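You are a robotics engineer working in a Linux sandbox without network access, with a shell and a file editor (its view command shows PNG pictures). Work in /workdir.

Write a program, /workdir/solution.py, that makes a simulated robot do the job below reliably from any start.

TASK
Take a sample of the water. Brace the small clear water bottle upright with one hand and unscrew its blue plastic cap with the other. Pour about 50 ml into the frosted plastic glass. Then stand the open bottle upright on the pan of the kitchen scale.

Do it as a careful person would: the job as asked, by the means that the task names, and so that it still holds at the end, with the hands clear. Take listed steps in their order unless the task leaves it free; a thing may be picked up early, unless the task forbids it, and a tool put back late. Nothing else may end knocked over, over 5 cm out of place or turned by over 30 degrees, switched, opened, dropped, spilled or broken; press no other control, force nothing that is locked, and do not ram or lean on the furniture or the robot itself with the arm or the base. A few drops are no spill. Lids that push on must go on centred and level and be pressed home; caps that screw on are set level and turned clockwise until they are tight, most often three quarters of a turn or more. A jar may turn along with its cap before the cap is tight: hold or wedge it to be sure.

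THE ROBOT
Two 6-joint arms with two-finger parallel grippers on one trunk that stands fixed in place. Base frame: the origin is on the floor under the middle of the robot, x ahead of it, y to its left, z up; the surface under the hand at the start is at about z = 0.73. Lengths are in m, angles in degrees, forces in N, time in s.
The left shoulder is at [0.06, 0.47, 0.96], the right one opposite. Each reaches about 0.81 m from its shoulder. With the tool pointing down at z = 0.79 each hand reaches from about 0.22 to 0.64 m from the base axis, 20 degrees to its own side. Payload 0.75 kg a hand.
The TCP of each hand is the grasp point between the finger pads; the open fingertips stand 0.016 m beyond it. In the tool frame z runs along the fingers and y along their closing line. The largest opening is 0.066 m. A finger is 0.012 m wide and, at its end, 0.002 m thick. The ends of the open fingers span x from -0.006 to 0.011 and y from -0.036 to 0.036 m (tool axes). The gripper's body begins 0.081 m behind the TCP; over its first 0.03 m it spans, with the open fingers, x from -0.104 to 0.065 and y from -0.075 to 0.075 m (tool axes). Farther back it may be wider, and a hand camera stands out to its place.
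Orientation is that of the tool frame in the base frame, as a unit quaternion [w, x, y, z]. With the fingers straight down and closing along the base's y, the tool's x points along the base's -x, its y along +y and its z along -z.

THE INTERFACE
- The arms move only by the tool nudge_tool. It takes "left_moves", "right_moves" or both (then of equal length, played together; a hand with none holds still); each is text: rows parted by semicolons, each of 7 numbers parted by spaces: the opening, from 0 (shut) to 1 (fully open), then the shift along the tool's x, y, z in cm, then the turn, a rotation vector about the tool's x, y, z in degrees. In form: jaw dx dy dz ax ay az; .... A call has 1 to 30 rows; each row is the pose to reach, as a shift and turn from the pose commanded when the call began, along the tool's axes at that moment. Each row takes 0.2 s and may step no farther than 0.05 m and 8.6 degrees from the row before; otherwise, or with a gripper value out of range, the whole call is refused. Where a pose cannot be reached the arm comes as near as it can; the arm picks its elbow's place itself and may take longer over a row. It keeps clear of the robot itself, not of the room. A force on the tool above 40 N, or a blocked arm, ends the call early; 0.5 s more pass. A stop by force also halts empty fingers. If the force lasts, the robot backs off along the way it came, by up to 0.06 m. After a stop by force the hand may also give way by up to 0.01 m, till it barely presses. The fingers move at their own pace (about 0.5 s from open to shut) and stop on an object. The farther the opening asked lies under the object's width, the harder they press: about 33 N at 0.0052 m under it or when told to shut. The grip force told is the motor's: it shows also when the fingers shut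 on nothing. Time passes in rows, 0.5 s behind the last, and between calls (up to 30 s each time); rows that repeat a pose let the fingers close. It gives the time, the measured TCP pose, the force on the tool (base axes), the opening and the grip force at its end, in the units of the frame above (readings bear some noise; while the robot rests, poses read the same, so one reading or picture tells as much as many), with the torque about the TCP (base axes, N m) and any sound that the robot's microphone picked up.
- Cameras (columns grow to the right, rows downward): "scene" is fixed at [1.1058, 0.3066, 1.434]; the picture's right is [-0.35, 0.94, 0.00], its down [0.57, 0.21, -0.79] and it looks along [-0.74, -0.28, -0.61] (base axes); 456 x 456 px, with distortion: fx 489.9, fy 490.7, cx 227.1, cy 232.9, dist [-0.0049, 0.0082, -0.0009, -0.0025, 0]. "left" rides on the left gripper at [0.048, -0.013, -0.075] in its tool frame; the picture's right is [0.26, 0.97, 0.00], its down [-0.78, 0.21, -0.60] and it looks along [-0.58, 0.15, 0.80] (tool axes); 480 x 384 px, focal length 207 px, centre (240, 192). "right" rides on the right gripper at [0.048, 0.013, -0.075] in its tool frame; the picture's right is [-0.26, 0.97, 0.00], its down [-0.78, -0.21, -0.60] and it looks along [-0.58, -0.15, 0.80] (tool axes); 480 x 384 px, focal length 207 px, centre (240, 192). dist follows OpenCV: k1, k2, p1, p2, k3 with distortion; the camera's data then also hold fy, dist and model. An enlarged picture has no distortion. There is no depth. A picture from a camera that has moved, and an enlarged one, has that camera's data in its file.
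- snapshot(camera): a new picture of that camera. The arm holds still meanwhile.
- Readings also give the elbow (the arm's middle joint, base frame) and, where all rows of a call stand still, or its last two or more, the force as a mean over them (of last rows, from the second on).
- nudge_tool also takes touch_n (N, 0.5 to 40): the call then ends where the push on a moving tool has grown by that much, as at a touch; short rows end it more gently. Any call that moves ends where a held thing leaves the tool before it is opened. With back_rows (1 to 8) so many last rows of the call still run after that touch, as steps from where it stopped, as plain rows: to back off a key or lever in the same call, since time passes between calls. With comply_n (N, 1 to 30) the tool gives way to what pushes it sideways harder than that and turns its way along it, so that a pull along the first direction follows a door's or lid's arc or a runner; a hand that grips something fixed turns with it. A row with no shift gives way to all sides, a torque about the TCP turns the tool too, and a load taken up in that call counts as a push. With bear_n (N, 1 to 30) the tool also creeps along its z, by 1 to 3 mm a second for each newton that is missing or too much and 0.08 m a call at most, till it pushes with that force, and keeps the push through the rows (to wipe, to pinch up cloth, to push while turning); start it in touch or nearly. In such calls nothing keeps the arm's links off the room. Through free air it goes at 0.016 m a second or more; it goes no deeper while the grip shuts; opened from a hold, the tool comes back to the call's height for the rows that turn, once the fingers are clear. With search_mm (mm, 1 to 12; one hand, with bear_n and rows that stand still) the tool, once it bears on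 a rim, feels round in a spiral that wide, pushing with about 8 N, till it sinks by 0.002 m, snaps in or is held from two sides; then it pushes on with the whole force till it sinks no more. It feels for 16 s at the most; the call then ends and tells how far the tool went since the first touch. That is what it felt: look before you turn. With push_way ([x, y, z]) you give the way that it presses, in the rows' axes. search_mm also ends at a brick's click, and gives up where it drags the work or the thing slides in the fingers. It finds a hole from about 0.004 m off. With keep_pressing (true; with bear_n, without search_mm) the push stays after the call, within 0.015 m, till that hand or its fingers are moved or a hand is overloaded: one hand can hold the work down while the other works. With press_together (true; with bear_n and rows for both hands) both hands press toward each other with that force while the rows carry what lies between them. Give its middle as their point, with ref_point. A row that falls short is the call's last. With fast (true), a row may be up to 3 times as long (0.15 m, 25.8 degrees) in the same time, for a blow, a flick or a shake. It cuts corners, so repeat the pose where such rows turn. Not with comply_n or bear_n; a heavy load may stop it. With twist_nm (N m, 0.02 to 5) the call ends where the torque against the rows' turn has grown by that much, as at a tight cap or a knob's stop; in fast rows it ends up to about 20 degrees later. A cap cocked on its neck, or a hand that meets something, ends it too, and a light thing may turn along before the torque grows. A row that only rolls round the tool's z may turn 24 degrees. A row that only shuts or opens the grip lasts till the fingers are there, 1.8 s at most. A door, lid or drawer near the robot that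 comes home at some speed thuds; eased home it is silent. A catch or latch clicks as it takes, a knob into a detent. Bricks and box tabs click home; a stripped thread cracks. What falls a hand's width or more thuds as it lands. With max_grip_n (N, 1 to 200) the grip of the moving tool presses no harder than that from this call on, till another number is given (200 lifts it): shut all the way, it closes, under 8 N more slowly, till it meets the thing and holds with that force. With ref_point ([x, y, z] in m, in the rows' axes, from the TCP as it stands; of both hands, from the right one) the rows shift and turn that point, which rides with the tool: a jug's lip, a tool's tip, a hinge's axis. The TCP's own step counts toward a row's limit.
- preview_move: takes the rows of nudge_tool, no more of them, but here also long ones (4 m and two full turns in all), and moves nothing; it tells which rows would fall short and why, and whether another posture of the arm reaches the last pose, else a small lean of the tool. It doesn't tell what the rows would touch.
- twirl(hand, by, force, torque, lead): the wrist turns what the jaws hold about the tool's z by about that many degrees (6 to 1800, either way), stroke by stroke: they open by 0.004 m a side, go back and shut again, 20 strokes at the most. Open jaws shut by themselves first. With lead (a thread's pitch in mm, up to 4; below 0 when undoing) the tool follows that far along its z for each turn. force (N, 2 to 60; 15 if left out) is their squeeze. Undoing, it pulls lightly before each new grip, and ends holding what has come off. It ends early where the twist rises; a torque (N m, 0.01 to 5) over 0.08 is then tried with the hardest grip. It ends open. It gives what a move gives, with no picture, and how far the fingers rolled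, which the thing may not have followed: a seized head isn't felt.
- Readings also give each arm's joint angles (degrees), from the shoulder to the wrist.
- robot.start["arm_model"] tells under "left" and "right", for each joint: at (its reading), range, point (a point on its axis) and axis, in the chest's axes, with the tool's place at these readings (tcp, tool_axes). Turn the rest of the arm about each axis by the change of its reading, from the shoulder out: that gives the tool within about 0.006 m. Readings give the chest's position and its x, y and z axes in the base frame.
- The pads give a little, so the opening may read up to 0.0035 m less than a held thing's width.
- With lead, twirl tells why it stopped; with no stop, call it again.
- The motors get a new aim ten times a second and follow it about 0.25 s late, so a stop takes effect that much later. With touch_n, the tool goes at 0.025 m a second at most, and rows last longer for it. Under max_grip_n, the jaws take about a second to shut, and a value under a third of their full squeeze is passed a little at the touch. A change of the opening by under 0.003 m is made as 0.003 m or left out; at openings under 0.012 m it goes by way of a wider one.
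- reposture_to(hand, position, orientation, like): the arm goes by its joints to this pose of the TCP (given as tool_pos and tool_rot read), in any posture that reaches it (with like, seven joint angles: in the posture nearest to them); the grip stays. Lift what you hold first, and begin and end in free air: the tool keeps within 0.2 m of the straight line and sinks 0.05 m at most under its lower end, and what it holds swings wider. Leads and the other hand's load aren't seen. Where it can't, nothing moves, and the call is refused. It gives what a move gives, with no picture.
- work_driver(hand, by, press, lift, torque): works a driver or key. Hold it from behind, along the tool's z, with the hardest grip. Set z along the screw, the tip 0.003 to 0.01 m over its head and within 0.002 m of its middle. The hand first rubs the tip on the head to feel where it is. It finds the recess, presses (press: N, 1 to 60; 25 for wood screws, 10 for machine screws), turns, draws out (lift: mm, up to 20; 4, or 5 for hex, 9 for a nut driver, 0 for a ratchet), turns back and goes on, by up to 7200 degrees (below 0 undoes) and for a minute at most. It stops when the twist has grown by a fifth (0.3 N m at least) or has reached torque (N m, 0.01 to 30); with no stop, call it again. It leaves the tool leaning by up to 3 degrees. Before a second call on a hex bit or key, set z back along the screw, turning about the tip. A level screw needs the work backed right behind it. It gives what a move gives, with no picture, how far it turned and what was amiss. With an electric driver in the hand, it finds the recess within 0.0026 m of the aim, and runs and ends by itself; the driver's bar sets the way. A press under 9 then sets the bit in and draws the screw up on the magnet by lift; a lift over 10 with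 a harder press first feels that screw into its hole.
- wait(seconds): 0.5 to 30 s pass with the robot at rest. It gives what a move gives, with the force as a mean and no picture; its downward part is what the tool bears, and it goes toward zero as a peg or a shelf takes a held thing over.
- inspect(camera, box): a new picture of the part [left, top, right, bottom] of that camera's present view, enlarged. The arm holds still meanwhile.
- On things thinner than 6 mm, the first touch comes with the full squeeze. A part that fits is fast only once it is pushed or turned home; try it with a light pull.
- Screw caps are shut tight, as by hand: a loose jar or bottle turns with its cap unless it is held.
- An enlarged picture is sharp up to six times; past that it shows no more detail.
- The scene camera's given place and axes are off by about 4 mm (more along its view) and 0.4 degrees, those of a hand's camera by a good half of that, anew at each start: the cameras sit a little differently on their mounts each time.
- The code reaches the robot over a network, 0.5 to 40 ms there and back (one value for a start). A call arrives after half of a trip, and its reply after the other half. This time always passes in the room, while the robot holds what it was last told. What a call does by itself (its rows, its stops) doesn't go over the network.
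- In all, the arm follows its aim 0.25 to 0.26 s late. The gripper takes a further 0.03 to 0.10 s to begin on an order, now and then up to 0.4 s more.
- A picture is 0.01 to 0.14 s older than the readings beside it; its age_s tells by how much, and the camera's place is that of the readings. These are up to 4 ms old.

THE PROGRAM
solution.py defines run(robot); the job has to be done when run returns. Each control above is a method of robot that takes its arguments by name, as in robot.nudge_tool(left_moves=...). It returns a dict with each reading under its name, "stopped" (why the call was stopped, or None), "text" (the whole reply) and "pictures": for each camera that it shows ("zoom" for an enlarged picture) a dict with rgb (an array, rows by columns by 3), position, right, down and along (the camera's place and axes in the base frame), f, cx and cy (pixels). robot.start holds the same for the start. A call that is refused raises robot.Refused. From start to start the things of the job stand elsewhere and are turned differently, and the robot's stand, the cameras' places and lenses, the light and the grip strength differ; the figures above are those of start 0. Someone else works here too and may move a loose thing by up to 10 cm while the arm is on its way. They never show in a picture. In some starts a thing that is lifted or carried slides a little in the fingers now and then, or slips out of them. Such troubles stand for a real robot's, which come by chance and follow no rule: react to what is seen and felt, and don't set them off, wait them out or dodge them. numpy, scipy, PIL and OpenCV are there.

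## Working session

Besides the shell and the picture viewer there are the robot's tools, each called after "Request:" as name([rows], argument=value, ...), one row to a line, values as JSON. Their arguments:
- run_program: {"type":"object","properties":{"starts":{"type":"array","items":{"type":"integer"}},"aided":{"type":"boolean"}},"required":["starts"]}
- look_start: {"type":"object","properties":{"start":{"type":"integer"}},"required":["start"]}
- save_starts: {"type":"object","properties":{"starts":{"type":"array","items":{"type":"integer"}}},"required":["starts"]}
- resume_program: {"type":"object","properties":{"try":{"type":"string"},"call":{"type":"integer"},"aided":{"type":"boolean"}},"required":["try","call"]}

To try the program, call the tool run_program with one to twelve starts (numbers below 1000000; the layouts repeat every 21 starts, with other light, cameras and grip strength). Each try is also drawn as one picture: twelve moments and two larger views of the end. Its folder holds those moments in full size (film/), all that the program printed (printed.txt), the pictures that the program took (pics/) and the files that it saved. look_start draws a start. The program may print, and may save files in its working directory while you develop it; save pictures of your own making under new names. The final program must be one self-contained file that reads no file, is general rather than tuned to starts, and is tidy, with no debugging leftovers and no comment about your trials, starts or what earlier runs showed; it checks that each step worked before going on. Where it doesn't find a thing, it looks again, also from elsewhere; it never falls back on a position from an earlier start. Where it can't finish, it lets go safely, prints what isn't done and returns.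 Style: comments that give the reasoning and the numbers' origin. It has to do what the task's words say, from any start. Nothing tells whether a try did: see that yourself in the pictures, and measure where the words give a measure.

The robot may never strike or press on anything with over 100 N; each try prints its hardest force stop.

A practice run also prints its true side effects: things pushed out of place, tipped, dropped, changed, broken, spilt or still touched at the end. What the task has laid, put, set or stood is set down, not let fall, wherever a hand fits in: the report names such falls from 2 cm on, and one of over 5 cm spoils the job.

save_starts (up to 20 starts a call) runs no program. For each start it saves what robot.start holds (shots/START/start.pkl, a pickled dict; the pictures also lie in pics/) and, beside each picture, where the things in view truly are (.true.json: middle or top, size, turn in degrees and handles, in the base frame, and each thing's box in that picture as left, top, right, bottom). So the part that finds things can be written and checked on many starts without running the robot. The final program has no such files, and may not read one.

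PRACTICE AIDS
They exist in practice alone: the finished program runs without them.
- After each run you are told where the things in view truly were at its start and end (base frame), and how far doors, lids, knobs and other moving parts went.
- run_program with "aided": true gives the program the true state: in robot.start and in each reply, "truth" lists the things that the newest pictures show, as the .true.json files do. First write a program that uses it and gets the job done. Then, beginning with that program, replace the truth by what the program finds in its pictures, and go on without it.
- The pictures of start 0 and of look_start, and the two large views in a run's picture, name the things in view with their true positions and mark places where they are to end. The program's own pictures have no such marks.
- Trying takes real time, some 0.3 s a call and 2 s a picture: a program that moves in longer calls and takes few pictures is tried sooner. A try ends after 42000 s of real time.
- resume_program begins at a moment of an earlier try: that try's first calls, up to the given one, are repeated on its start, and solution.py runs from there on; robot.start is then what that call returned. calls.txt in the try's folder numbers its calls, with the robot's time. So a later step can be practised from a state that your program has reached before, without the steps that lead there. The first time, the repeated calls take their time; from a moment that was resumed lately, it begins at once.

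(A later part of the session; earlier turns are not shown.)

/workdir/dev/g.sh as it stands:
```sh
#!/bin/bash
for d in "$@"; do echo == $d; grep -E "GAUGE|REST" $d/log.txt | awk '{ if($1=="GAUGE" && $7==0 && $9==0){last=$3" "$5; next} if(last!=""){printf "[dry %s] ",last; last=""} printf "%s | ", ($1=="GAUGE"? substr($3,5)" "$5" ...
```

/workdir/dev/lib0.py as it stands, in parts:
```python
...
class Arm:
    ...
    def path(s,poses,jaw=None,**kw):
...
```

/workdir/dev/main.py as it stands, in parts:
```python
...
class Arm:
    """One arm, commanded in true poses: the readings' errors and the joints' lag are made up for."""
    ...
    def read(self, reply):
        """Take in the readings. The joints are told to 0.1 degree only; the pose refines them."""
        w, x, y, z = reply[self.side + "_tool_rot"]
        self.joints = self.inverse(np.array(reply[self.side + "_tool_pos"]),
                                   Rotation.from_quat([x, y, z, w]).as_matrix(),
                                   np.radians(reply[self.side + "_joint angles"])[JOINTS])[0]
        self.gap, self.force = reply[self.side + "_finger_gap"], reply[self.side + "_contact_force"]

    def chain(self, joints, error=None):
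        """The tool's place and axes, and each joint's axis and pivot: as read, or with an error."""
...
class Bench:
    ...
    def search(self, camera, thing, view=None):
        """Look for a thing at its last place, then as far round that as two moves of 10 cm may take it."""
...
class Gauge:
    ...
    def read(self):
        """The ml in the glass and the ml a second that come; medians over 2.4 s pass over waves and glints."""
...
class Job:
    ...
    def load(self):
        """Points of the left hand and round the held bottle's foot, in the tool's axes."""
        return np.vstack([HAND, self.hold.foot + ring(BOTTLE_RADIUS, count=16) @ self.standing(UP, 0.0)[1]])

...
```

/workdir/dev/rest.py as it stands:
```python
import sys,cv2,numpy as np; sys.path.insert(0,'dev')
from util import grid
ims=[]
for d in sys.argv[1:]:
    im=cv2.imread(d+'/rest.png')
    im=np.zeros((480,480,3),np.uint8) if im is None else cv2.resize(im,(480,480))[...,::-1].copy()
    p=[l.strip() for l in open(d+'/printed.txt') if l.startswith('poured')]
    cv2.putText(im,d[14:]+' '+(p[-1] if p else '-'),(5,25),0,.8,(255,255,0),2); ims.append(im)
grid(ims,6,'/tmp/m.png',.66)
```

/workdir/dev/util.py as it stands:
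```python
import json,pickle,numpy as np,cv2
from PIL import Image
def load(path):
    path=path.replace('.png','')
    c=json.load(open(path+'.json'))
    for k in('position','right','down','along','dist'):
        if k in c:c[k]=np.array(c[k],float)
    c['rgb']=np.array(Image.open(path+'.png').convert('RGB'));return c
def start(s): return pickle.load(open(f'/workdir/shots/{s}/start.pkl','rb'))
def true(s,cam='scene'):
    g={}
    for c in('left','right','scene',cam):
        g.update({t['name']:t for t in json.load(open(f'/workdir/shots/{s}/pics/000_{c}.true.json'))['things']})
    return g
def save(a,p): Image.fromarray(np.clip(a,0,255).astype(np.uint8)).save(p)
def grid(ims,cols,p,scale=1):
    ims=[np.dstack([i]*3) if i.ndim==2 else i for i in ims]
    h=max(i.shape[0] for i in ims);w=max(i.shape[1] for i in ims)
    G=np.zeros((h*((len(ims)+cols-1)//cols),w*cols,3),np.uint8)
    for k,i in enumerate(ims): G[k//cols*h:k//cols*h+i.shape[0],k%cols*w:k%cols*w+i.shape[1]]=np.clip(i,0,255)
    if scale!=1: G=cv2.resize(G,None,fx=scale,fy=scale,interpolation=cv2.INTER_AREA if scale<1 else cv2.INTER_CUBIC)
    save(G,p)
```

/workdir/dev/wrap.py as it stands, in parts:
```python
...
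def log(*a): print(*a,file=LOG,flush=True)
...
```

```bash
cd /workdir; sed -n '/>> unscrew/,$p' runs/039_start118/log.txt | cut -c1-230; tail -45 runs/039_start118/calls.txt | cut -c1-160; ls runs/039_start118/pics | tail -20
```

```text
#99 t=117.0 >> unscrew
#99 t=117.1 >> take_cap 90 -160 25
#100 t=122.4   r.glide at [ 375. -101. 1011.] off [-0.7 -0.4 -7. ] dq [ 0.   0.2  1.   0.  -0.7 -0. ] sag [ 0.  -0.9 -0.8 -0.1  0.2  0.2] gap 0.0659 F [-12.9, -15.9, -7.2] q [ 49.  26.  62.   1.  93. 160.]
#101 t=123.3   r.move at [ 376. -100. 1021.] off [0.  0.6 2.3] dq [ 0.   0.1 -0.6  0.   0.4  0.4] sag [ 0.  -1.  -0.4 -0.1 -0.1 -0.1] gap 0.0659 F [-2.1, -3.0, -6.4] q [ 49.  26.  60.   0.  95. 160.]
#101 t=123.3   r.settle at [ 376. -100. 1021.] off [0.  0.6 2.3] dq [ 0.   0.1 -0.6  0.   0.4  0.4] sag [ 0.  -1.  -0.4 -0.1 -0.1 -0.1] gap 0.0659 F [-2.1, -3.0, -6.4] q [ 49.  26.  60.   0.  95. 160.]
#102 t=123.4 sight right cap True  miss 0.9 err [nan nan nan]
#103 t=125.2   r.move at [372. -98. 965.] off [ 0.3  0.3 -0.5] dq [-0.   0.1 -0.1  0.   0.  -0. ] sag [ 0.  -1.1 -0.3 -0.1 -0.1 -0.1] gap 0.0659 F [2.9, 2.6, 5.3] q [ 49.  27.  70.   1.  84. 161.]
#103 t=125.2   r.settle at [372. -98. 965.] off [ 0.3  0.3 -0.5] dq [-0.   0.1 -0.1  0.   0.  -0. ] sag [ 0.  -1.1 -0.3 -0.1 -0.1 -0.1] gap 0.0659 F [2.9, 2.6, 5.3] q [ 49.  27.  70.   1.  84. 161.]
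#104 t=125.4 sight right cap True  miss 0.2 err [nan nan nan]
#105 t=126.8   r.move at [372. -97. 929.] off [ 0.6  0.5 -0.3] dq [-0.   0.3 -0.5 -0.   0.3 -0. ] sag [ 0.1 -1.4  0.1 -0.1 -0.4 -0.1] gap 0.0659 F [1.9, 2.8, 5.7] q [ 49.  28.  75.   0.  78. 161.]
#105 t=126.8   r.settle at [372. -97. 929.] off [ 0.6  0.5 -0.3] dq [-0.   0.3 -0.5 -0.   0.3 -0. ] sag [ 0.1 -1.4  0.1 -0.1 -0.4 -0.1] gap 0.0659 F [1.9, 2.8, 5.7] q [ 49.  28.  75.   0.  78. 161.]
#106 t=127.0 sight right cap True  miss 0.5 err [nan nan nan]
#107 t=127.9   r.move at [371. -99. 926.] off [-0.8 -1.5 -3.4] dq [-0.1 -0.2  1.   0.1 -0.8 -0.1] sag [ 0.1 -1.2 -0.7 -0.1  0.2  0. ] gap 0.0659 F [14.3, 15.3, 0.9] q [ 49.  28.  76.   1.  77. 161.]
#111 t=131.7   r.settle at [372. -97. 929.] off [ 0.1  0.4 -0.6] dq [-0.1  0.1  0.   0.3 -0.1 -0.1] sag [ 0.1 -1.3 -0.4 -0.3  0.  -0.2] gap 0.0659 F [11.4, 14.9, -0.9] q [ 49.  28.  75.   1.  78. 161.]
#112 t=135.1   r.grip at [ 373. -100.  929.] off [ 1.1 -1.8 -0.6] dq [-0.2 -0.1  0.2 -0.1 -0.1 -0.2] sag [ 0.1 -1.3 -0.4 -0.3  0.  -0.2] gap 0.0294 F [8.7, 8.9, 1.8] q [ 49.  28.  76.   0.  78. 160.]
#112 t=135.1 << take_cap True bottle None None None @ None
#115 t=146.7   r.move at [372. -99. 942.] off [ 0.4 -1.4 -3.6] dq [-0.1  0.1  0.5 -0.2 -0.4 -0.1] sag [ 0.1 -1.3 -0.4 -0.3  0.  -0.2] gap 0.0294 F [-0.4, -1.0, -8.3] q [  49.   27.   74.    0.   80. -159.]
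#116 t=148.0   r.move at [373. -98. 941.] off [-0.1  0.7  4.6] dq [ 0.1 -0.3 -0.3 -0.   0.4 -0.2] sag [ 0.1 -1.3 -0.4 -0.3  0.  -0.2] gap 0.0294 F [3.9, 6.5, 14.7] q [  49.   27.   74.    0.   80. -160.]
#117 t=151.0   r.release at [373. -99. 941.] off [-0.8 -0.1  4.7] dq [ 0.  -0.3 -0.4  0.1  0.7 -0.3] sag [ 0.1 -1.3 -0.4 -0.3  0.  -0.2] gap 0.0659 F [-4.6, -3.8, -2.7] q [  49.   27.   74.    1.   80. -160.]
#118 t=152.5   r.move at [ 372.  -99. 1018.] off [ 0.6 -1.4 -1.3] dq [-0.1  0.   0.2 -0.2 -0.  -0.2] sag [ 0.1 -1.3 -0.6 -0.1  0.1 -0.1] gap 0.0659 F [-1.4, -1.6, -8.7] q [  49.   26.   61.    0.   94. -160.]
#118 t=152.5 >> take_cap 90 -160 25
#120 t=163.0   r.glide at [ 370.  -97. 1019.] off [-1.1  0.7  1. ] dq [ 0.1 -0.1  0.   0.   0.  -0.1] sag [ 0.  -1.2 -0.6 -0.2  0.1  0. ] gap 0.0659 F [1.4, 1.9, -2.8] q [ 50.  26.  61.   0.  94. 160.]
   TEXT 121 ['heard: thud']
#121 t=163.9   r.move at [ 372.  -98. 1019.] off [ 0.1 -0.4  0.2] dq [-0.1  0.2 -0.3  0.   0.4 -0.1] sag [ 0.  -1.3 -0.3 -0.2 -0.2  0.2] gap 0.0659 F [-13.8, -15.5, -7.2] q [ 49.  26.  60.   0.  95. 160.]
#121 t=163.9   r.settle at [ 372.  -98. 1019.] off [ 0.1 -0.4  0.2] dq [-0.1  0.2 -0.3  0.   0.4 -0.1] sag [ 0.  -1.3 -0.3 -0.2 -0.2  0.2] gap 0.0659 F [-13.8, -15.5, -7.2] q [ 49.  26.  60.   0.  95. 160.]
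#122 t=163.9 sight right cap False
#123 t=164.9   r.move at [ 373.  -98. 1016.] off [ 1.6  0.  -2.2] dq [-0.2  0.2  0.   0.1 -0.3  0.1] sag [ 0.2 -1.5 -0.4 -0.2 -0.   0. ] gap 0.0659 F [15.0, 17.3, 6.3] q [ 49.  26.  61.   1.  94. 160.]
#123 t=164.9 << take_cap False bottle None None None @ None
#123 t=164.9 >> take_cap 90 -160 33
#124 t=165.8   r.glide at [ 370.  -98. 1018.] off [-0.9  0.3 -0.7] dq [ 0.1 -0.1  0.3  0.1 -0.2  0.1] sag [ 0.1 -1.4 -0.6 -0.2  0.1 -0.1] gap 0.0659 F [11.7, 15.2, 2.4] q [ 49.  26.  61.   1.  94. 160.]
#125 t=166.8   r.move at [ 370.  -98. 1019.] off [-1.4 -0.3  0.1] dq [ 0.1 -0.1  0.1  0.   0.2 -0.1] sag [ 0.1 -1.4 -0.7 -0.2 -0.  -0. ] gap 0.0659 F [-11.8, -13.1, -7.7] q [ 49.  26.  61.   0.  95. 160.]
#125 t=166.8   r.settle at [ 370.  -98. 1019.] off [-1.4 -0.3  0.1] dq [ 0.1 -0.1  0.1  0.   0.2 -0.1] sag [ 0.1 -1.4 -0.7 -0.2 -0.  -0. ] gap 0.0659 F [-11.8, -13.1, -7.7] q [ 49.  26.  61.   0.  95. 160.]
#126 t=166.9 sight right cap False
#127 t=167.8   r.move at [ 371.  -96. 1019.] off [-0.   1.7  0.6] dq [ 0.1  0.  -0.1  0.1 -0.2 -0.2] sag [ 0.1 -1.4 -0.5 -0.2  0.2 -0. ] gap 0.0659 F [1.4, -0.1, 4.5] q [ 49.  26.  61.   1.  94. 160.]
#127 t=167.8 << take_cap False bottle None None None @ None
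#127 t=167.8 >> take_cap 90 -160 33
#128 t=168.7   r.glide at [ 370.  -97. 1018.] off [-1.   0.6  0.3] dq [ 0.2 -0.  -0.  -0.   0.1 -0.1] sag [ 0.1 -1.3 -0.5 -0.1  0.1  0.1] gap 0.0659 F [3.2, 4.4, 4.7] q [ 50.  26.  61.   0.  94. 160.]
#129 t=169.7   r.move at [ 370.  -98. 1019.] off [-1.4 -0.  -0.4] dq [ 0.1  0.1 -0.1  0.1  0.3  0. ] sag [ 0.  -1.4 -0.5 -0.1 -0.2  0.1] gap 0.0659 F [-11.2, -13.7, -6.2] q [ 50.  26.  61.   0.  95. 160.]
#129 t=169.7   r.settle at [ 370.  -98. 1019.] off [-1.4 -0.  -0.4] dq [ 0.1  0.1 -0.1  0.1  0.3  0. ] sag [ 0.  -1.4 -0.5 -0.1 -0.2  0.1] gap 0.0659 F [-11.2, -13.7, -6.2] q [ 50.  26.  61.   0.  95. 160.]
#130 t=169.8 sight right cap False
#131 t=170.6   r.move at [ 372.  -98. 1020.] off [0.3 0.  2. ] dq [-0.1  0.1 -0.5  0.1  0.4  0.1] sag [ 0.1 -1.5 -0.1 -0.1 -0.5  0.1] gap 0.0659 F [5.7, 8.8, 1.9] q [ 49.  26.  61.   1.  94. 160.]
#131 t=170.6 << take_cap False bottle None None None @ None
#131 t=170.6 >> take_cap 90 -160 33
#132 t=171.6   r.glide at [ 372.  -97. 1019.] off [1.  0.8 0.9] dq [-0.1  0.  -0.2  0.1 -0.2  0.1] sag [ 0.1 -1.5  0.1 -0.1 -0.4  0.1] gap 0.0659 F [14.2, 16.6, 6.3] q [ 49.  26.  61.   1.  94. 160.]
#133 t=172.5   r.move at [ 371.  -99. 1018.] off [-0.1 -1.1 -1. ] dq [-0.1 -0.   0.2  0.   0.   0.1] sag [ 0.1 -1.5 -0.1 -0.1 -0.4  0.1] gap 0.0659 F [7.6, 10.4, 0.9] q [ 49.  26.  61.   0.  94. 160.]
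#133 t=172.5   r.settle at [ 371.  -99. 1018.] off [-0.1 -1.1 -1. ] dq [-0.1 -0.   0.2  0.   0.   0.1] sag [ 0.1 -1.5 -0.1 -0.1 -0.4  0.1] gap 0.0659 F [7.6, 10.4, 0.9] q [ 49.  26.  61.   0.  94. 160.]
#134 t=172.5 sight right cap False
#135 t=173.4   r.move at [ 372.  -98. 1018.] off [ 0.7  0.3 -0.3] dq [-0.  -0.   0.1  0.  -0.3  0.1] sag [ 0.1 -1.5 -0.2 -0.1 -0.2  0.1] gap 0.0659 F [12.9, 16.4, 5.1] q [ 49.  26.  61.   0.  94. 160.]
#135 t=173.4 << take_cap False bottle None None None @ None
   RAISE unscrew the cap does not come off
#135 t=173.4 >> give_up
#136 t=175.0   r.release at [ 372.  -98. 1018.] off [ 0.8  0.3 -0.4] dq [-0.  -0.1  0.2 -0.  -0.5  0.1] sag [ 0.1 -1.5 -0.2 -0.1 -0.2  0.1] gap 0.0659 F [13.1, 16.1, 5.8] q [ 49.  26.  61.   0.  94. 160.]
#137 t=180.3   r.glide at [ 354. -417. 1055.] off [-1.1  1.3  4.6] dq [ 0.3 -0.8 -0.1 -0.1 -0.   0.4] sag [-0.2 -0.9 -0.1 -0.1 -0.2 -0.3] gap 0.0659 F [12.7, 2.0, 6.5] q [ 10. -12. 104.   0.  88.   0.]
#137 t=180.3 >> put_back
HELD # 138 gap 0.0512 marks 613 band 0 firm used [0. 0. 0.] change None
#138 t=180.5 >> set_down [ 0.3755 -0.1006  0.73  ] -71.04089271534139
#139 t=181.4   l.move at [ 377. -110.  839.] off [-0.5 -2.8  6.3] dq [ 0.2 -0.3 -0.3  0.3 -0.3 -0.1] sag [ 0.  -1.3 -0.5 -0.  -0.2  0. ] gap 0.0512 F [-6.0, 11.1, 10.2] q [ 58.  52.  88. -22. -42.  16.]
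#139 t=181.4   l.sink at [ 377. -110.  839.] off [-0.5 -2.8  6.3] dq [ 0.2 -0.3 -0.3  0.3 -0.3 -0.1] sag [ 0.  -1.3 -0.5 -0.  -0.2  0. ] gap 0.0512 F [-6.0, 11.1, 10.2] q [ 58.  52.  88. -22. -42.  16.]
#140 t=183.8   l.release at [ 377. -110.  839.] off [-0.5 -2.8  6.3] dq [ 0.2 -0.3 -0.3  0.3 -0.3 -0.1] sag [ 0.  -1.3 -0.5 -0.  -0.2  0. ] gap 0.0659 F [-0.2, 1.6, -0.1] q [ 58.  52.  88. -22. -42.  16.]
#141 t=186.9   l.move at [348. -23. 835.] off [-0.5 -1.3 -3.1] dq [ 0.1  0.5 -0.4  0.1  0.1 -0.1] sag [-0.1 -1.6 -0.2 -0.1 -0.3  0.1] gap 0.0659 F [6.1, -9.8, -11.7] q [ 55.  43. 111. -23. -55.  11.]
#141 t=186.9 << set_down None bottle None None None @ None
#141 t=186.9 << put_back None bottle None None None @ None
#142 t=189.3   l.move at [ 335.   17. 1036.] off [-0.6  1.6  5.5] dq [-0.1 -0.7  0.3  0.4 -0.4 -0.6] sag [-0.  -1.1 -0.4 -0.4  0.   0.5] gap 0.0659 F [3.7, -4.7, -7.9] q [ 52.   8. 119. -38. -34.  30.]
#142 t=189.3 << give_up None bottle None None None @ None
98 114.3 s nudge_tool
99 117.0 s nudge_tool
100 122.4 s nudge_tool
101 123.3 s nudge_tool
102 123.3 s inspect
103 125.2 s nudge_tool
104 125.2 s inspect
105 126.8 s nudge_tool
106 126.9 s inspect
107 127.9 s nudge_tool
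108 128.9 s nudge_tool
109 129.9 s nudge_tool
110 130.8 s nudge_tool
111 131.7 s nudge_tool
112 135.1 s nudge_tool
113 141.6 s nudge_tool
114 144.9 s nudge_tool
115 146.7 s nudge_tool
116 148.0 s nudge_tool
117 151.0 s nudge_tool
118 152.5 s nudge_tool
119 159.1 s nudge_tool
120 163.0 s nudge_tool
121 163.9 s nudge_tool
122 163.9 s inspect
123 164.9 s nudge_tool
124 165.8 s nudge_tool
125 166.8 s nudge_tool
126 166.8 s inspect
127 167.8 s nudge_tool
128 168.7 s nudge_tool
129 169.7 s nudge_tool
130 169.7 s inspect
131 170.6 s nudge_tool
132 171.6 s nudge_tool
133 172.5 s nudge_tool
134 172.5 s inspect
135 173.4 s nudge_tool
136 175.0 s nudge_tool
137 180.3 s nudge_tool
138 180.3 s snapshot
139 181.4 s nudge_tool
140 183.8 s nudge_tool
141 186.9 s nudge_tool
142 189.3 s nudge_tool
103_left.json
103_left.png
105_left.json
105_left.png
120_zoom.json
120_zoom.png
122_zoom.json
122_zoom.png
124_zoom.json
124_zoom.png
144_zoom.json
144_zoom.png
148_zoom.json
148_zoom.png
153_zoom.json
153_zoom.png
157_zoom.json
157_zoom.png
162_left.json
162_left.png
```

View /workdir/runs/039_start118/film.png

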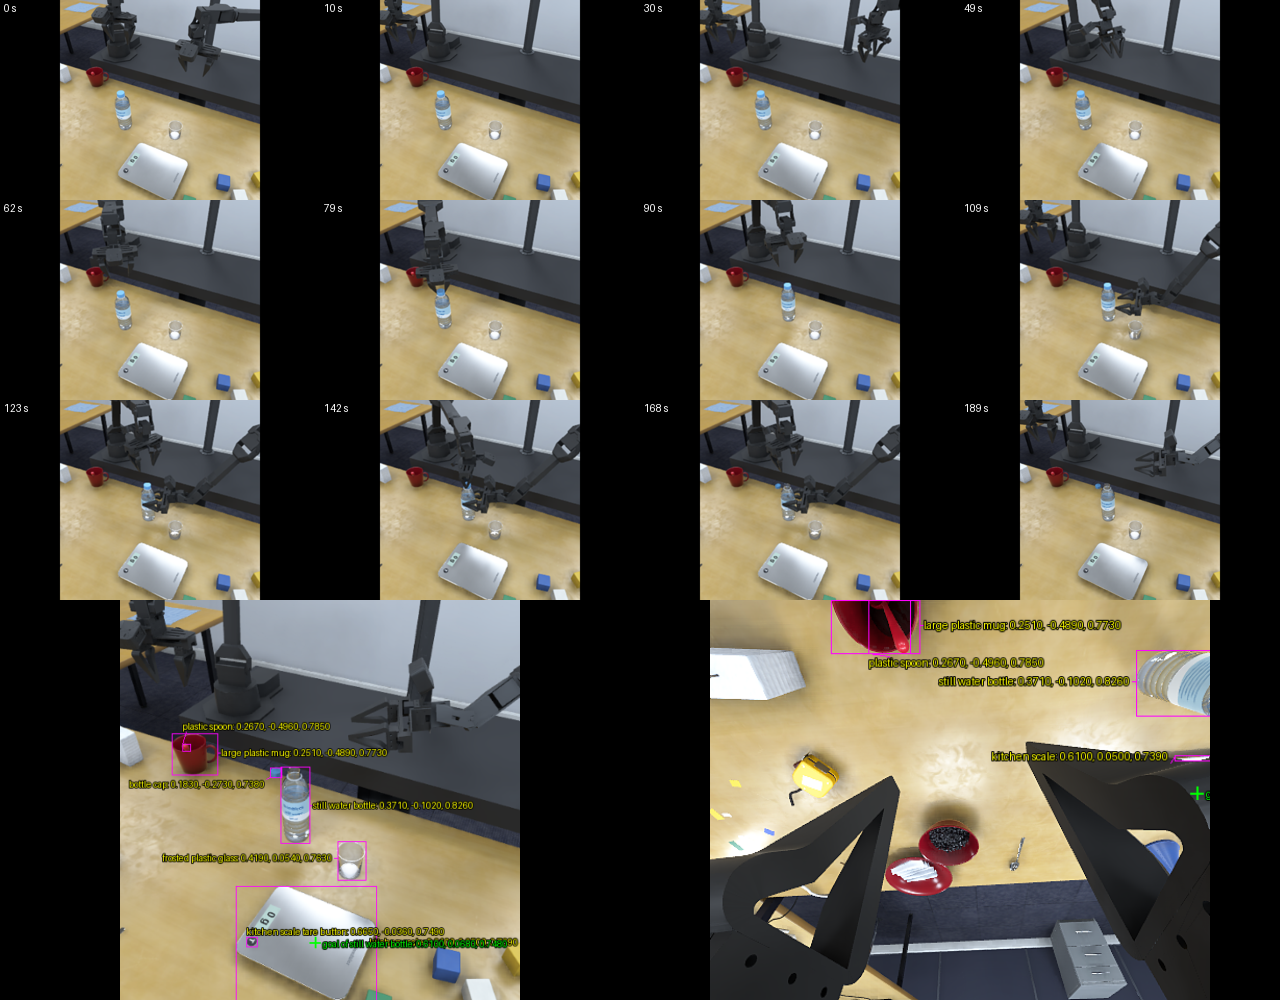

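```bash
cd /workdir && cat > dev/t39.py <<'E'
import glob,re,sys
for f in sorted(glob.glob('runs/0[23]*/log.txt')):
    L=open(f).read().split('\n')
    try: i0=next(i for i,l in enumerate(L) if '>> unscrew' in l)
    except StopIteration: continue
    out=[]
    for i in range(i0,len(L)):
        if '<< unscrew' in L[i] or 'RAISE unscrew' in L[i]: break
        if 'r.grip at' in L[i]:
            def P(l):
                m=re.search(r'at \[(.*?)\] off \[(.*?)\].*gap (\S+) F \[(.*?)\]',l)
                return [float(x) for x in m[1].split()],[float(x) for x in m[2].split()],float(m[3]),[float(x) for x in m[4].split(',')]
            g=P(L[i]); mv=[l for l in L[i+1:i+6] if 'r.move at' in l or 'r.release' in l][:3]
            if len(mv)<2: continue
            a,b=P(mv[0]),P(mv[1])
            verdict='OFF' if b[0][2]-a[0][2]>25 else 'on '
            out.append('%s pull dz %4.1f off %4.1f Fz %5.1f gap %.1f'%(verdict,a[0][2]-g[0][2],a[1][2],a[3][2],a[2]*1000)+(' back dz %4.1f off %4.1f Fz %4.1f'%(b[0][2]-g[0][2],b[1][2],b[3][2]) if verdict=='on ' else ''))
    print(f[5:-8].ljust(13),' | '.join(out))
E
python dev/t39.py
```

```text
020_start1    OFF pull dz 14.0 off -0.3 Fz  -8.8 gap 29.3
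020_start12   OFF pull dz 13.0 off -4.0 Fz  -9.5 gap 29.4
020_start26   OFF pull dz 15.0 off -1.5 Fz  -6.6 gap 29.2
020_start7    
021_start0    OFF pull dz 13.0 off  0.1 Fz  -9.4 gap 29.2
021_start1    OFF pull dz 15.0 off -0.2 Fz  -8.0 gap 29.0
021_start26   OFF pull dz 15.0 off -2.8 Fz  -7.5 gap 29.2
021_start7    OFF pull dz 15.0 off -1.7 Fz  -9.4 gap 29.0
022_start1    OFF pull dz 13.0 off -2.7 Fz  -9.1 gap 29.0
022_start2    OFF pull dz 12.0 off -0.8 Fz  -9.2 gap 29.4
022_start26   OFF pull dz 13.0 off -2.6 Fz  -8.8 gap 29.4
022_start7    OFF pull dz 14.0 off -5.1 Fz -10.2 gap 29.0
023_start2    OFF pull dz 19.0 off  1.9 Fz  -8.3 gap 29.1
023_start3    OFF pull dz 14.0 off -3.8 Fz  -8.7 gap 29.0
027_start2    OFF pull dz 18.0 off -0.5 Fz  -6.8 gap 29.1
027_start4    OFF pull dz 14.0 off -2.4 Fz  -8.2 gap 29.3
027_start5    OFF pull dz 16.0 off -1.5 Fz  -8.2 gap 29.0
027_start6    OFF pull dz 15.0 off -2.5 Fz  -8.5 gap 29.2
029_start10   OFF pull dz 15.0 off -2.4 Fz  -9.3 gap 29.1
029_start11   OFF pull dz 12.0 off -2.1 Fz  -8.7 gap 29.4
029_start13   OFF pull dz 16.0 off -0.2 Fz  -7.4 gap 29.5
029_start4    OFF pull dz 16.0 off -0.8 Fz  -8.8 gap 29.0
029_start8    OFF pull dz 14.0 off -0.0 Fz  -8.8 gap 29.7
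029_start9    OFF pull dz 13.0 off -5.0 Fz  -9.3 gap 29.3
030_start14   OFF pull dz 14.0 off -0.6 Fz  -8.9 gap 29.3
030_start16   OFF pull dz 16.0 off  0.5 Fz  -7.9 gap 29.4
030_start17   OFF pull dz 12.0 off -5.4 Fz  -8.6 gap 29.5
030_start18   OFF pull dz 14.0 off -1.5 Fz  -8.9 gap 29.7
030_start2    OFF pull dz 14.0 off -1.6 Fz  -8.3 gap 29.4
030_start8    OFF pull dz 17.0 off -1.2 Fz  -7.7 gap 29.4
031_start33   OFF pull dz 15.0 off -1.2 Fz  -7.9 gap 29.2
031_start36   OFF pull dz 17.0 off  0.9 Fz  -9.3 gap 29.6
031_start40   OFF pull dz 15.0 off -0.4 Fz  -7.4 gap 29.4
031_start41   OFF pull dz 17.0 off -1.3 Fz  -7.7 gap 28.9
031_start42   OFF pull dz 13.0 off -3.9 Fz  -8.9 gap 29.3
031_start43   OFF pull dz 18.0 off  0.9 Fz  -8.2 gap 29.2
031_start45   OFF pull dz 14.0 off -1.3 Fz  -7.9 gap 29.2
031_start49   OFF pull dz 13.0 off -3.1 Fz -10.5 gap 29.0
031_start53   OFF pull dz 15.0 off -1.5 Fz  -8.1 gap 29.1
032_start40   OFF pull dz 13.0 off -2.0 Fz  -9.1 gap 28.8
032_start49   OFF pull dz 12.0 off -2.6 Fz -10.9 gap 29.3
033_start14   OFF pull dz 15.0 off -0.9 Fz  -8.9 gap 29.4
033_start2    OFF pull dz 12.0 off -4.5 Fz  -8.4 gap 28.8
033_start33   OFF pull dz 14.0 off -2.1 Fz  -9.1 gap 29.2
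033_start40   OFF pull dz 17.0 off -0.3 Fz  -8.1 gap 29.6
033_start49   OFF pull dz 12.0 off -2.4 Fz -10.8 gap 29.3
033_start53   OFF pull dz 12.0 off -4.5 Fz  -8.6 gap 29.1
034_start17   OFF pull dz 13.0 off -4.7 Fz  -9.3 gap 29.5
034_start40   OFF pull dz 15.0 off -0.6 Fz  -8.7 gap 29.2
034_start43   OFF pull dz 14.0 off -2.6 Fz  -8.2 gap 29.4
034_start7    OFF pull dz 14.0 off -2.1 Fz  -9.8 gap 29.4
035_start43   OFF pull dz 15.0 off -1.3 Fz  -8.1 gap 29.2
038_start100  OFF pull dz 15.0 off -2.6 Fz  -7.4 gap 29.4
038_start101  OFF pull dz 16.0 off -0.5 Fz  -9.2 gap 28.5
038_start102  OFF pull dz 14.0 off -1.4 Fz  -9.1 gap 29.6
038_start103  OFF pull dz 17.0 off -0.4 Fz  -8.2 gap 29.5
038_start104  OFF pull dz 15.0 off -2.1 Fz  -7.7 gap 29.3
038_start105  OFF pull dz 15.0 off -0.5 Fz  -6.8 gap 29.2
038_start106  OFF pull dz 15.0 off -0.3 Fz  -8.1 gap 29.2
038_start107  OFF pull dz 15.0 off -0.8 Fz  -8.2 gap 29.3
038_start108  OFF pull dz 16.0 off -0.0 Fz  -8.1 gap 29.4
038_start109  OFF pull dz 12.0 off -1.3 Fz  -9.5 gap 29.4
038_start110  OFF pull dz 15.0 off -1.4 Fz  -8.5 gap 29.1
038_start111  OFF pull dz 11.0 off -4.8 Fz  -9.7 gap 29.4
039_start112  OFF pull dz 12.0 off -5.1 Fz -11.0 gap 29.2
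039_start113  OFF pull dz 14.0 off -1.3 Fz  -8.7 gap 29.7
039_start114  OFF pull dz 14.0 off -1.8 Fz  -9.3 gap 29.6
039_start115  OFF pull dz 15.0 off -2.1 Fz  -9.3 gap 29.3
039_start116  OFF pull dz 16.0 off -0.2 Fz  -8.6 gap 29.4
039_start117  OFF pull dz 15.0 off -2.7 Fz  -8.7 gap 29.0
039_start118  on  pull dz 13.0 off -3.6 Fz  -8.3 gap 29.4 back dz 12.0 off  4.6 Fz 14.7
039_start119  OFF pull dz 15.0 off -4.4 Fz  -9.5 gap 29.0
039_start120  OFF pull dz 17.0 off  0.9 Fz  -8.6 gap 29.2
039_start121  OFF pull dz 16.0 off -0.1 Fz  -8.3 gap 29.3
039_start122  OFF pull dz 14.0 off -0.9 Fz  -8.6 gap 29.6
039_start123  OFF pull dz 16.0 off -0.5 Fz  -9.9 gap 29.6
```

```bash
cd /workdir && cat dev/vm.py | head -30; cat > dev/t40.py <<'E'
import sys,glob,pickle; sys.path.insert(0,'dev')
from main import *
st=pickle.load(open('shots/0/start.pkl','rb'))
class R: start=st
class B: robot=R
A={s:Arm(B,s) for s in('left','right')}
for f in sorted(glob.glob('runs/03[1-9]*/plays.pkl')):
    P=pickle.load(open(f,'rb'))
    for i,p in enumerate(P or []):
        if p[0]=='right' and len(p[2])==44 and not p[6]:
            a=A['right']; z=lambda q:a.chain(q)[0]*1000
            print(f[5:-10].ljust(13),'aim-grip %.1f'%(z(p[2][0])-z(p[1]))[2],'turn',(z(p[5])-z(p[1])).round(1),'pull %.1f'%(z(P[i+1][5])-z(p[5]))[2],'total %.1f'%(z(P[i+1][5])-z(p[1]))[2])
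E
python dev/t40.py
```

```text
import sys,glob,pickle; sys.path.insert(0,'dev')
from main import *
from util import grid
def views(d,kind):
    for x in (x for n in sorted(glob.glob(d+'/views*.pkl')) for x in pickle.load(open(n,'rb'))):
        if x[0]==kind:
            v=View.__new__(View); v.__dict__=x[1]; yield (v,*x[2:])
def draw(im,px,c,r=1):
    for p in px.reshape(-1,2): cv2.circle(im,tuple(np.int32(p)),r,c,-1)
if __name__=='__main__':
    ims=[]
    for d in sys.argv[2:]:
        L=list(views(d,'mouth'))
        for i in eval(sys.argv[1]):
            v,g,a,_=L[i]; p,s=match_mouth(v,g,a); im=v.rgb.copy()
            R=Rotation.align_vectors([a],[UP])[0]
            draw(im,v.project(p+R.apply(np.vstack([ring(MOUTH_RADIUS,0,12),ring(FLANGE_RADIUS,-.015,12)]))),(255,0,0)); draw(im,v.project(g),(0,255,0),3)
            c=np.int32(v.project(g)); im=np.pad(im,((150,150),(150,150),(0,0)))[c[1]+20:c[1]+280,c[0]+20:c[0]+280].copy()
            cv2.putText(im,'%s %d %.0fdeg %.2f'%(d[14:],i,np.degrees(np.arccos(a[2])),s),(5,20),0,.6,(255,255,0),2); ims.append(im)
    grid(ims,len(eval(sys.argv[1])),'/tmp/m.png',1.1)
031_start33   aim-grip 0.1 turn [ 0.6 -0.7  5.3] pull 9.8 total 15.1
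031_start36   aim-grip 0.0 turn [-0.9  1.7  6. ] pull 11.1 total 17.1
031_start40   aim-grip -1.5 turn [ 1.4 -0.3  5. ] pull 9.2 total 14.2
031_start41   aim-grip 1.4 turn [ 1.5 -0.7  6.6] pull 9.7 total 16.3
031_start42   aim-grip 1.1 turn [ 0.3 -0.7  5.6] pull 7.8 total 13.4
031_start43   aim-grip 0.6 turn [0.4 0.  8.4] pull 9.3 total 17.7
031_start45   aim-grip -0.6 turn [ 0.  -0.2  5.6] pull 8.7 total 14.3
031_start49   aim-grip 0.2 turn [ 0.8 -0.2  4.6] pull 8.6 total 13.2
031_start53   aim-grip -0.3 turn [-0.4 -0.3  5. ] pull 9.4 total 14.4
032_start40   aim-grip -1.0 turn [ 0.  -1.2  4.1] pull 9.1 total 13.2
032_start49   aim-grip -0.8 turn [0.4 0.4 3.4] pull 9.4 total 12.8
033_start14   aim-grip 0.6 turn [-1.  -0.   6.6] pull 9.2 total 15.8
033_start2    aim-grip 0.3 turn [ 0.8 -0.5  3.5] pull 8.5 total 12.0
033_start33   aim-grip -0.3 turn [ 0.7 -0.5  4. ] pull 9.8 total 13.8
033_start40   aim-grip 0.9 turn [0.2 0.3 6. ] pull 10.8 total 16.8
033_start49   aim-grip -2.2 turn [1.8 0.5 3.3] pull 8.2 total 11.5
033_start53   aim-grip -0.0 turn [-0.2  0.2  4. ] pull 7.7 total 11.7
034_start17   aim-grip 0.9 turn [-0.4  0.3  3.4] pull 9.0 total 12.4
034_start40   aim-grip -1.2 turn [ 0.7 -0.7  4.4] pull 10.0 total 14.4
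034_start43   aim-grip 0.2 turn [ 0.1 -0.5  5.4] pull 8.4 total 13.8
034_start7    aim-grip -0.0 turn [-1.1  1.   4.6] pull 9.5 total 14.1
035_start43   aim-grip 0.2 turn [ 1.5 -0.1  7.2] pull 7.9 total 15.1
038_start100  aim-grip 0.9 turn [-0.1 -0.2  5. ] pull 9.4 total 14.4
038_start101  aim-grip -0.1 turn [ 1.2 -0.7  7.6] pull 7.9 total 15.5
038_start102  aim-grip -1.1 turn [0.2 0.6 3.6] pull 10.1 total 13.7
038_start103  aim-grip 1.0 turn [ 0.5 -0.4  5.9] pull 10.9 total 16.8
038_start104  aim-grip 0.2 turn [-0.4 -1.3  4.3] pull 9.9 total 14.2
038_start105  aim-grip -1.0 turn [1.5 1.5 6.7] pull 8.0 total 14.7
038_start106  aim-grip -1.1 turn [ 0.1 -0.7  6.7] pull 8.1 total 14.8
038_start107  aim-grip -0.3 turn [1.2 0.7 5.4] pull 9.6 total 15.0
038_start108  aim-grip -0.2 turn [ 0.5 -0.7  6.4] pull 9.5 total 15.9
038_start109  aim-grip -2.6 turn [1.3 0.1 3.4] pull 8.8 total 12.2
038_start110  aim-grip 0.4 turn [0.1 1.  6.2] pull 9.0 total 15.2
038_start111  aim-grip -0.2 turn [-0.2  0.7  3.5] pull 7.7 total 11.2
039_start112  aim-grip 1.1 turn [0.9 0.1 4.2] pull 7.9 total 12.1
039_start113  aim-grip -0.7 turn [ 2.5 -0.6  5.6] pull 8.6 total 14.2
039_start114  aim-grip -1.1 turn [0.5 0.7 3.8] pull 9.5 total 13.3
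039_start115  aim-grip 0.8 turn [ 0.  -0.7  3.8] pull 11.2 total 15.0
039_start116  aim-grip 0.4 turn [0.3 0.2 6.9] pull 9.5 total 16.4
039_start117  aim-grip 1.3 turn [ 0.2 -0.1  4.6] pull 10.2 total 14.8
039_start118  aim-grip 0.6 turn [1.1 0.6 7.5] pull 5.7 total 13.2
039_start119  aim-grip 3.0 turn [-0.4 -0.5  5.3] pull 9.5 total 14.8
039_start120  aim-grip -0.2 turn [0.1 1.  8.4] pull 8.5 total 16.9
039_start121  aim-grip -0.1 turn [1.1 2.1 6.6] pull 9.4 total 16.0
039_start122  aim-grip -1.4 turn [ 1.3 -0.9  3.5] pull 10.3 total 13.8
039_start123  aim-grip 0.3 turn [ 1.1 -0.3  5.8] pull 10.2 total 16.0
```

```bash
cd /workdir && bash dev/g.sh runs/039_start121 | cut -c1-2500; echo; grep -E "sight .* glass|>> |RAISE|TEXT" runs/039_start120/log.txt | cut -c1-170 | tail -42; python dev/rest.py runs/039_*
```

```text
== runs/039_start121
[dry t=188.56 82.1] 9.57 83.0 V8.6 r1 f8.8 q7.0 | 9.73 83.0 V3.9 r1 f7.2 q7.0 | 9.89 83.0 V7.8 r0 f8.1 q5.8 | [dry t=190.05 83.0] 0.22 83.0 V0.0 r1 f3.9 q1.0 | 0.38 83.0 V13.3 r0 f7.1 q4.6 | 0.55 83.0 V5.5 r0 f5.6 q2.8 | 1.15 84.1 V14.8 r1 f9.2 q5.6 | 1.31 84.1 V14.1 r1 f14.3 q5.7 | 1.47 84.1 V23.7 r1 f17.8 q7.9 | 1.63 84.1 V14.8 r0 f16.9 q7.8 | 1.80 84.1 V18.8 r0 f19.3 q7.5 | 1.97 84.1 V18.8 r1 f20.3 q8.9 | 2.14 84.1 V13.3 r1 f20.5 q7.2 | 2.31 84.1 V12.5 r1 f19.3 q6.2 | 2.95 85.0 V23.7 r1 f18.8 q1.0 | 3.13 85.0 V31.4 r1 f24.9 q5.0 | 3.30 85.0 V29.7 r1 f26.2 q6.1 | 3.47 85.0 V28.0 r1 f28.3 q6.3 | 3.65 85.0 V32.2 r1 f32.6 q7.4 | 3.82 85.0 V30.5 r0 f33.8 q7.2 | 3.99 85.0 V36.4 r1 f36.0 q9.4 | 4.17 85.0 V40.7 r1 f39.1 q12.0 | 4.34 85.0 V41.6 r1 f42.0 q13.0 | REST 42.5 [42.5 42.5 42.5] after [42. 13.] lag 0.04 tilt 85.0 | 7.06 71.3 V42.5 r0 f42.5 q0.0 | 7.56 71.3 V42.5 r0 f42.5 q0.0 | 8.01 71.4 V42.5 r0 f42.5 q0.0 | 8.96 71.3 V42.5 r0 f42.5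 q0.0 | 9.42 71.3 V42.5 r0 f42.5 q0.0 | 9.89 71.3 V42.5 r0 f42.5 q0.0 | 0.96 72.1 V42.5 r0 f42.5 q0.0 | 1.44 72.0 V42.5 r0 f42.5 q0.0 | 1.89 72.0 V42.5 r0 f42.5 q0.0 | 3.10 72.2 V42.5 r0 f42.5 q0.0 | 3.54 72.2 V42.5 r0 f42.5 q0.0 | 4.00 72.3 V42.5 r0 f42.5 q0.0 | 4.98 73.0 V42.5 r0 f42.5 q0.0 | 5.43 72.9 V42.5 r0 f42.5 q0.0 | 5.88 72.9 V42.5 r0 f42.5 q0.0 | 6.95 73.6 V42.5 r0 f42.5 q0.0 | 7.43 73.6 V42.5 r0 f42.5 q0.0 | 7.89 73.6 V42.5 r0 f42.5 q0.0 | 8.96 73.8 V42.5 r0 f42.5 q0.0 | 9.44 73.9 V42.5 r0 f42.5 q0.0 | 9.91 74.0 V42.5 r0 f42.5 q0.0 | 0.99 74.7 V42.5 r0 f42.5 q0.0 | 1.44 74.6 V42.5 r0 f42.5 q0.0 | 1.90 74.8 V42.5 r0 f42.5 q0.0 | 2.99 74.7 V42.5 r0 f42.5 q0.0 | 3.49 74.9 V42.5 r0 f42.5 q0.0 | 3.99 74.8 V42.5 r0 f42.5 q0.0 | 4.99 75.5 V42.5 r0 f42.5 q0.0 | 5.50 75.6 V42.5 r0 f42.5 q0.0 | 6.02 75.7 V42.5 r0 f42.5 q0.0 | 7.11 75.6 V42.5 r0 f42.5 q0.0 | 7.57 75.7 V42.5 r0 f42.5 q0.0 | 8.07 75.6 V42.5 r0 f42.5 q0.0 | 9.10 76.7 V42.5 r0 f42.5 q0.0 | 9.58 76.8 V42.5 r0 f42.5 q0.0 | 0.06 76.8 V42.5 r0 f42.5 q0.0 | 1.31 77.2 V42.5 r0 f42.5 q0.0 | 1.79 77.1 V42.5 r0 f42.5 q0.0 | 2.24 77.1 V42.5 r0 f42.5 q0.0 | 3.24 77.5 V42.5 r0 f42.5 q0.0 | 3.65 77.2 V42.5 r0 f42.5 q0.0 | 4.06 77.5 V42.5 r0 f42.5 q0.0 | 4.48 77.4 V42.5 r0 f42.5 q0.0 | 5.61 77.6 V42.5 r0 f42.5 q0.0 | 6.07 77.6 V42.5 r0 f42.5 q0.0 | 6.56 77.6 V42.5 r0 f42.5 q0.0 | 7.65 78.5 V42.5 r0 f42.5 q0.0 | 8.13 78.6 V42.5 r0 f42.5 q0.0 | 8.60 78.5 V42.5 r0 f42.5 q0.0 | 9.58 79.3 V42.5 r0 f42.5 q0.0 | 0.09 79.2 V42.5 r0 f42.5 q0.0 | 0.60 79.2 V42.5 r0 f42.5 q0.0 | 1.58 7

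#22 t=18.5 sight scene glass True  miss 2.4 err [nan nan nan]
#23 t=18.6 sight left glass True  miss 0.8 err [nan nan nan]
#29 t=27.5 sight scene glass True  miss 2.2 err [nan nan nan]
#30 t=27.7 sight left glass True NEW miss 7.7 err [nan nan nan]
#35 t=32.1 sight scene glass True  miss 2.0 err [nan nan nan]
#36 t=32.3 sight left glass True NEW miss 4.5 err [nan nan nan]
#41 t=36.5 sight scene glass True NEW miss 2.3 err [nan nan nan]
#42 t=36.8 sight left glass False
#43 t=40.4 >> survey right 3
#48 t=45.1 sight scene glass True  miss 1.9 err [nan nan nan]
#49 t=45.2 sight right glass False
#54 t=50.9 sight scene glass True  miss 1.7 err [nan nan nan]
#55 t=51.2 sight right glass False
#60 t=55.7 sight scene glass True  miss 1.7 err [nan nan nan]
#61 t=56.0 sight right glass True  miss 4.2 err [nan nan nan]
#62 t=60.6 >> locate cap (<<run_path>.Arm object at 0x7fc3749fe350>,)
#63 t=60.8 >> locate glass (<<run_path>.Arm object at 0x7fc3749fe350>,)
#64 t=61.0 sight scene glass True  miss 1.3 err [nan nan nan]
#64 t=61.1 >> work_spot
#64 t=61.2 >> move_bottle [ 0.395 -0.1    0.918]
#64 t=61.2 >> take_cap 75 0 25
#94 t=100.3 >> locate cap (<<run_path>.Arm object at 0x7fc3749fe350>,)
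#95 t=100.6 >> locate glass (<<run_path>.Arm object at 0x7fc3749fe350>,)
#96 t=100.7 sight scene glass False
#98 t=101.1 sight scene glass True NEW miss 3.5 err [nan nan nan]
#98 t=101.2 >> grip_bottle -69.30779336714507
#102 t=107.8 sight scene glass False
#103 t=108.2 >> close_on_bottle [ 0.3974 -0.0958  0.73  ] -69.30779336714507
#117 t=125.4 >> unscrew
#117 t=125.5 >> take_cap 90 -160 25
#137 t=159.5 >> lay_cap_down
#143 t=176.5 >> pour
#143 t=176.5 >> lift
#152 t=183.1 sight scene glass False
#154 t=183.5 sight scene glass False
#155 t=183.7 sight scene glass True NEW miss 0.8 err [nan nan nan]
#155 t=183.7 >> plan_pour
#159 t=192.8 sight right glass True  miss 0.8 err [nan nan nan]
#298 t=241.4 >> stand_on_scale
#298 t=241.4 >> lift
#299 t=241.7 >> locate scale (<<run_path>.Arm object at 0x7fc3749fe350>,)
#303 t=247.7 >> set_down [0.6094 0.0649 0.7479] -36.308968196473344[ WARN:0@0.117] global loadsave.cpp:275 findDecoder imread_('runs/039_start118/rest.png'): can't open/read file: check file path/integrity
```

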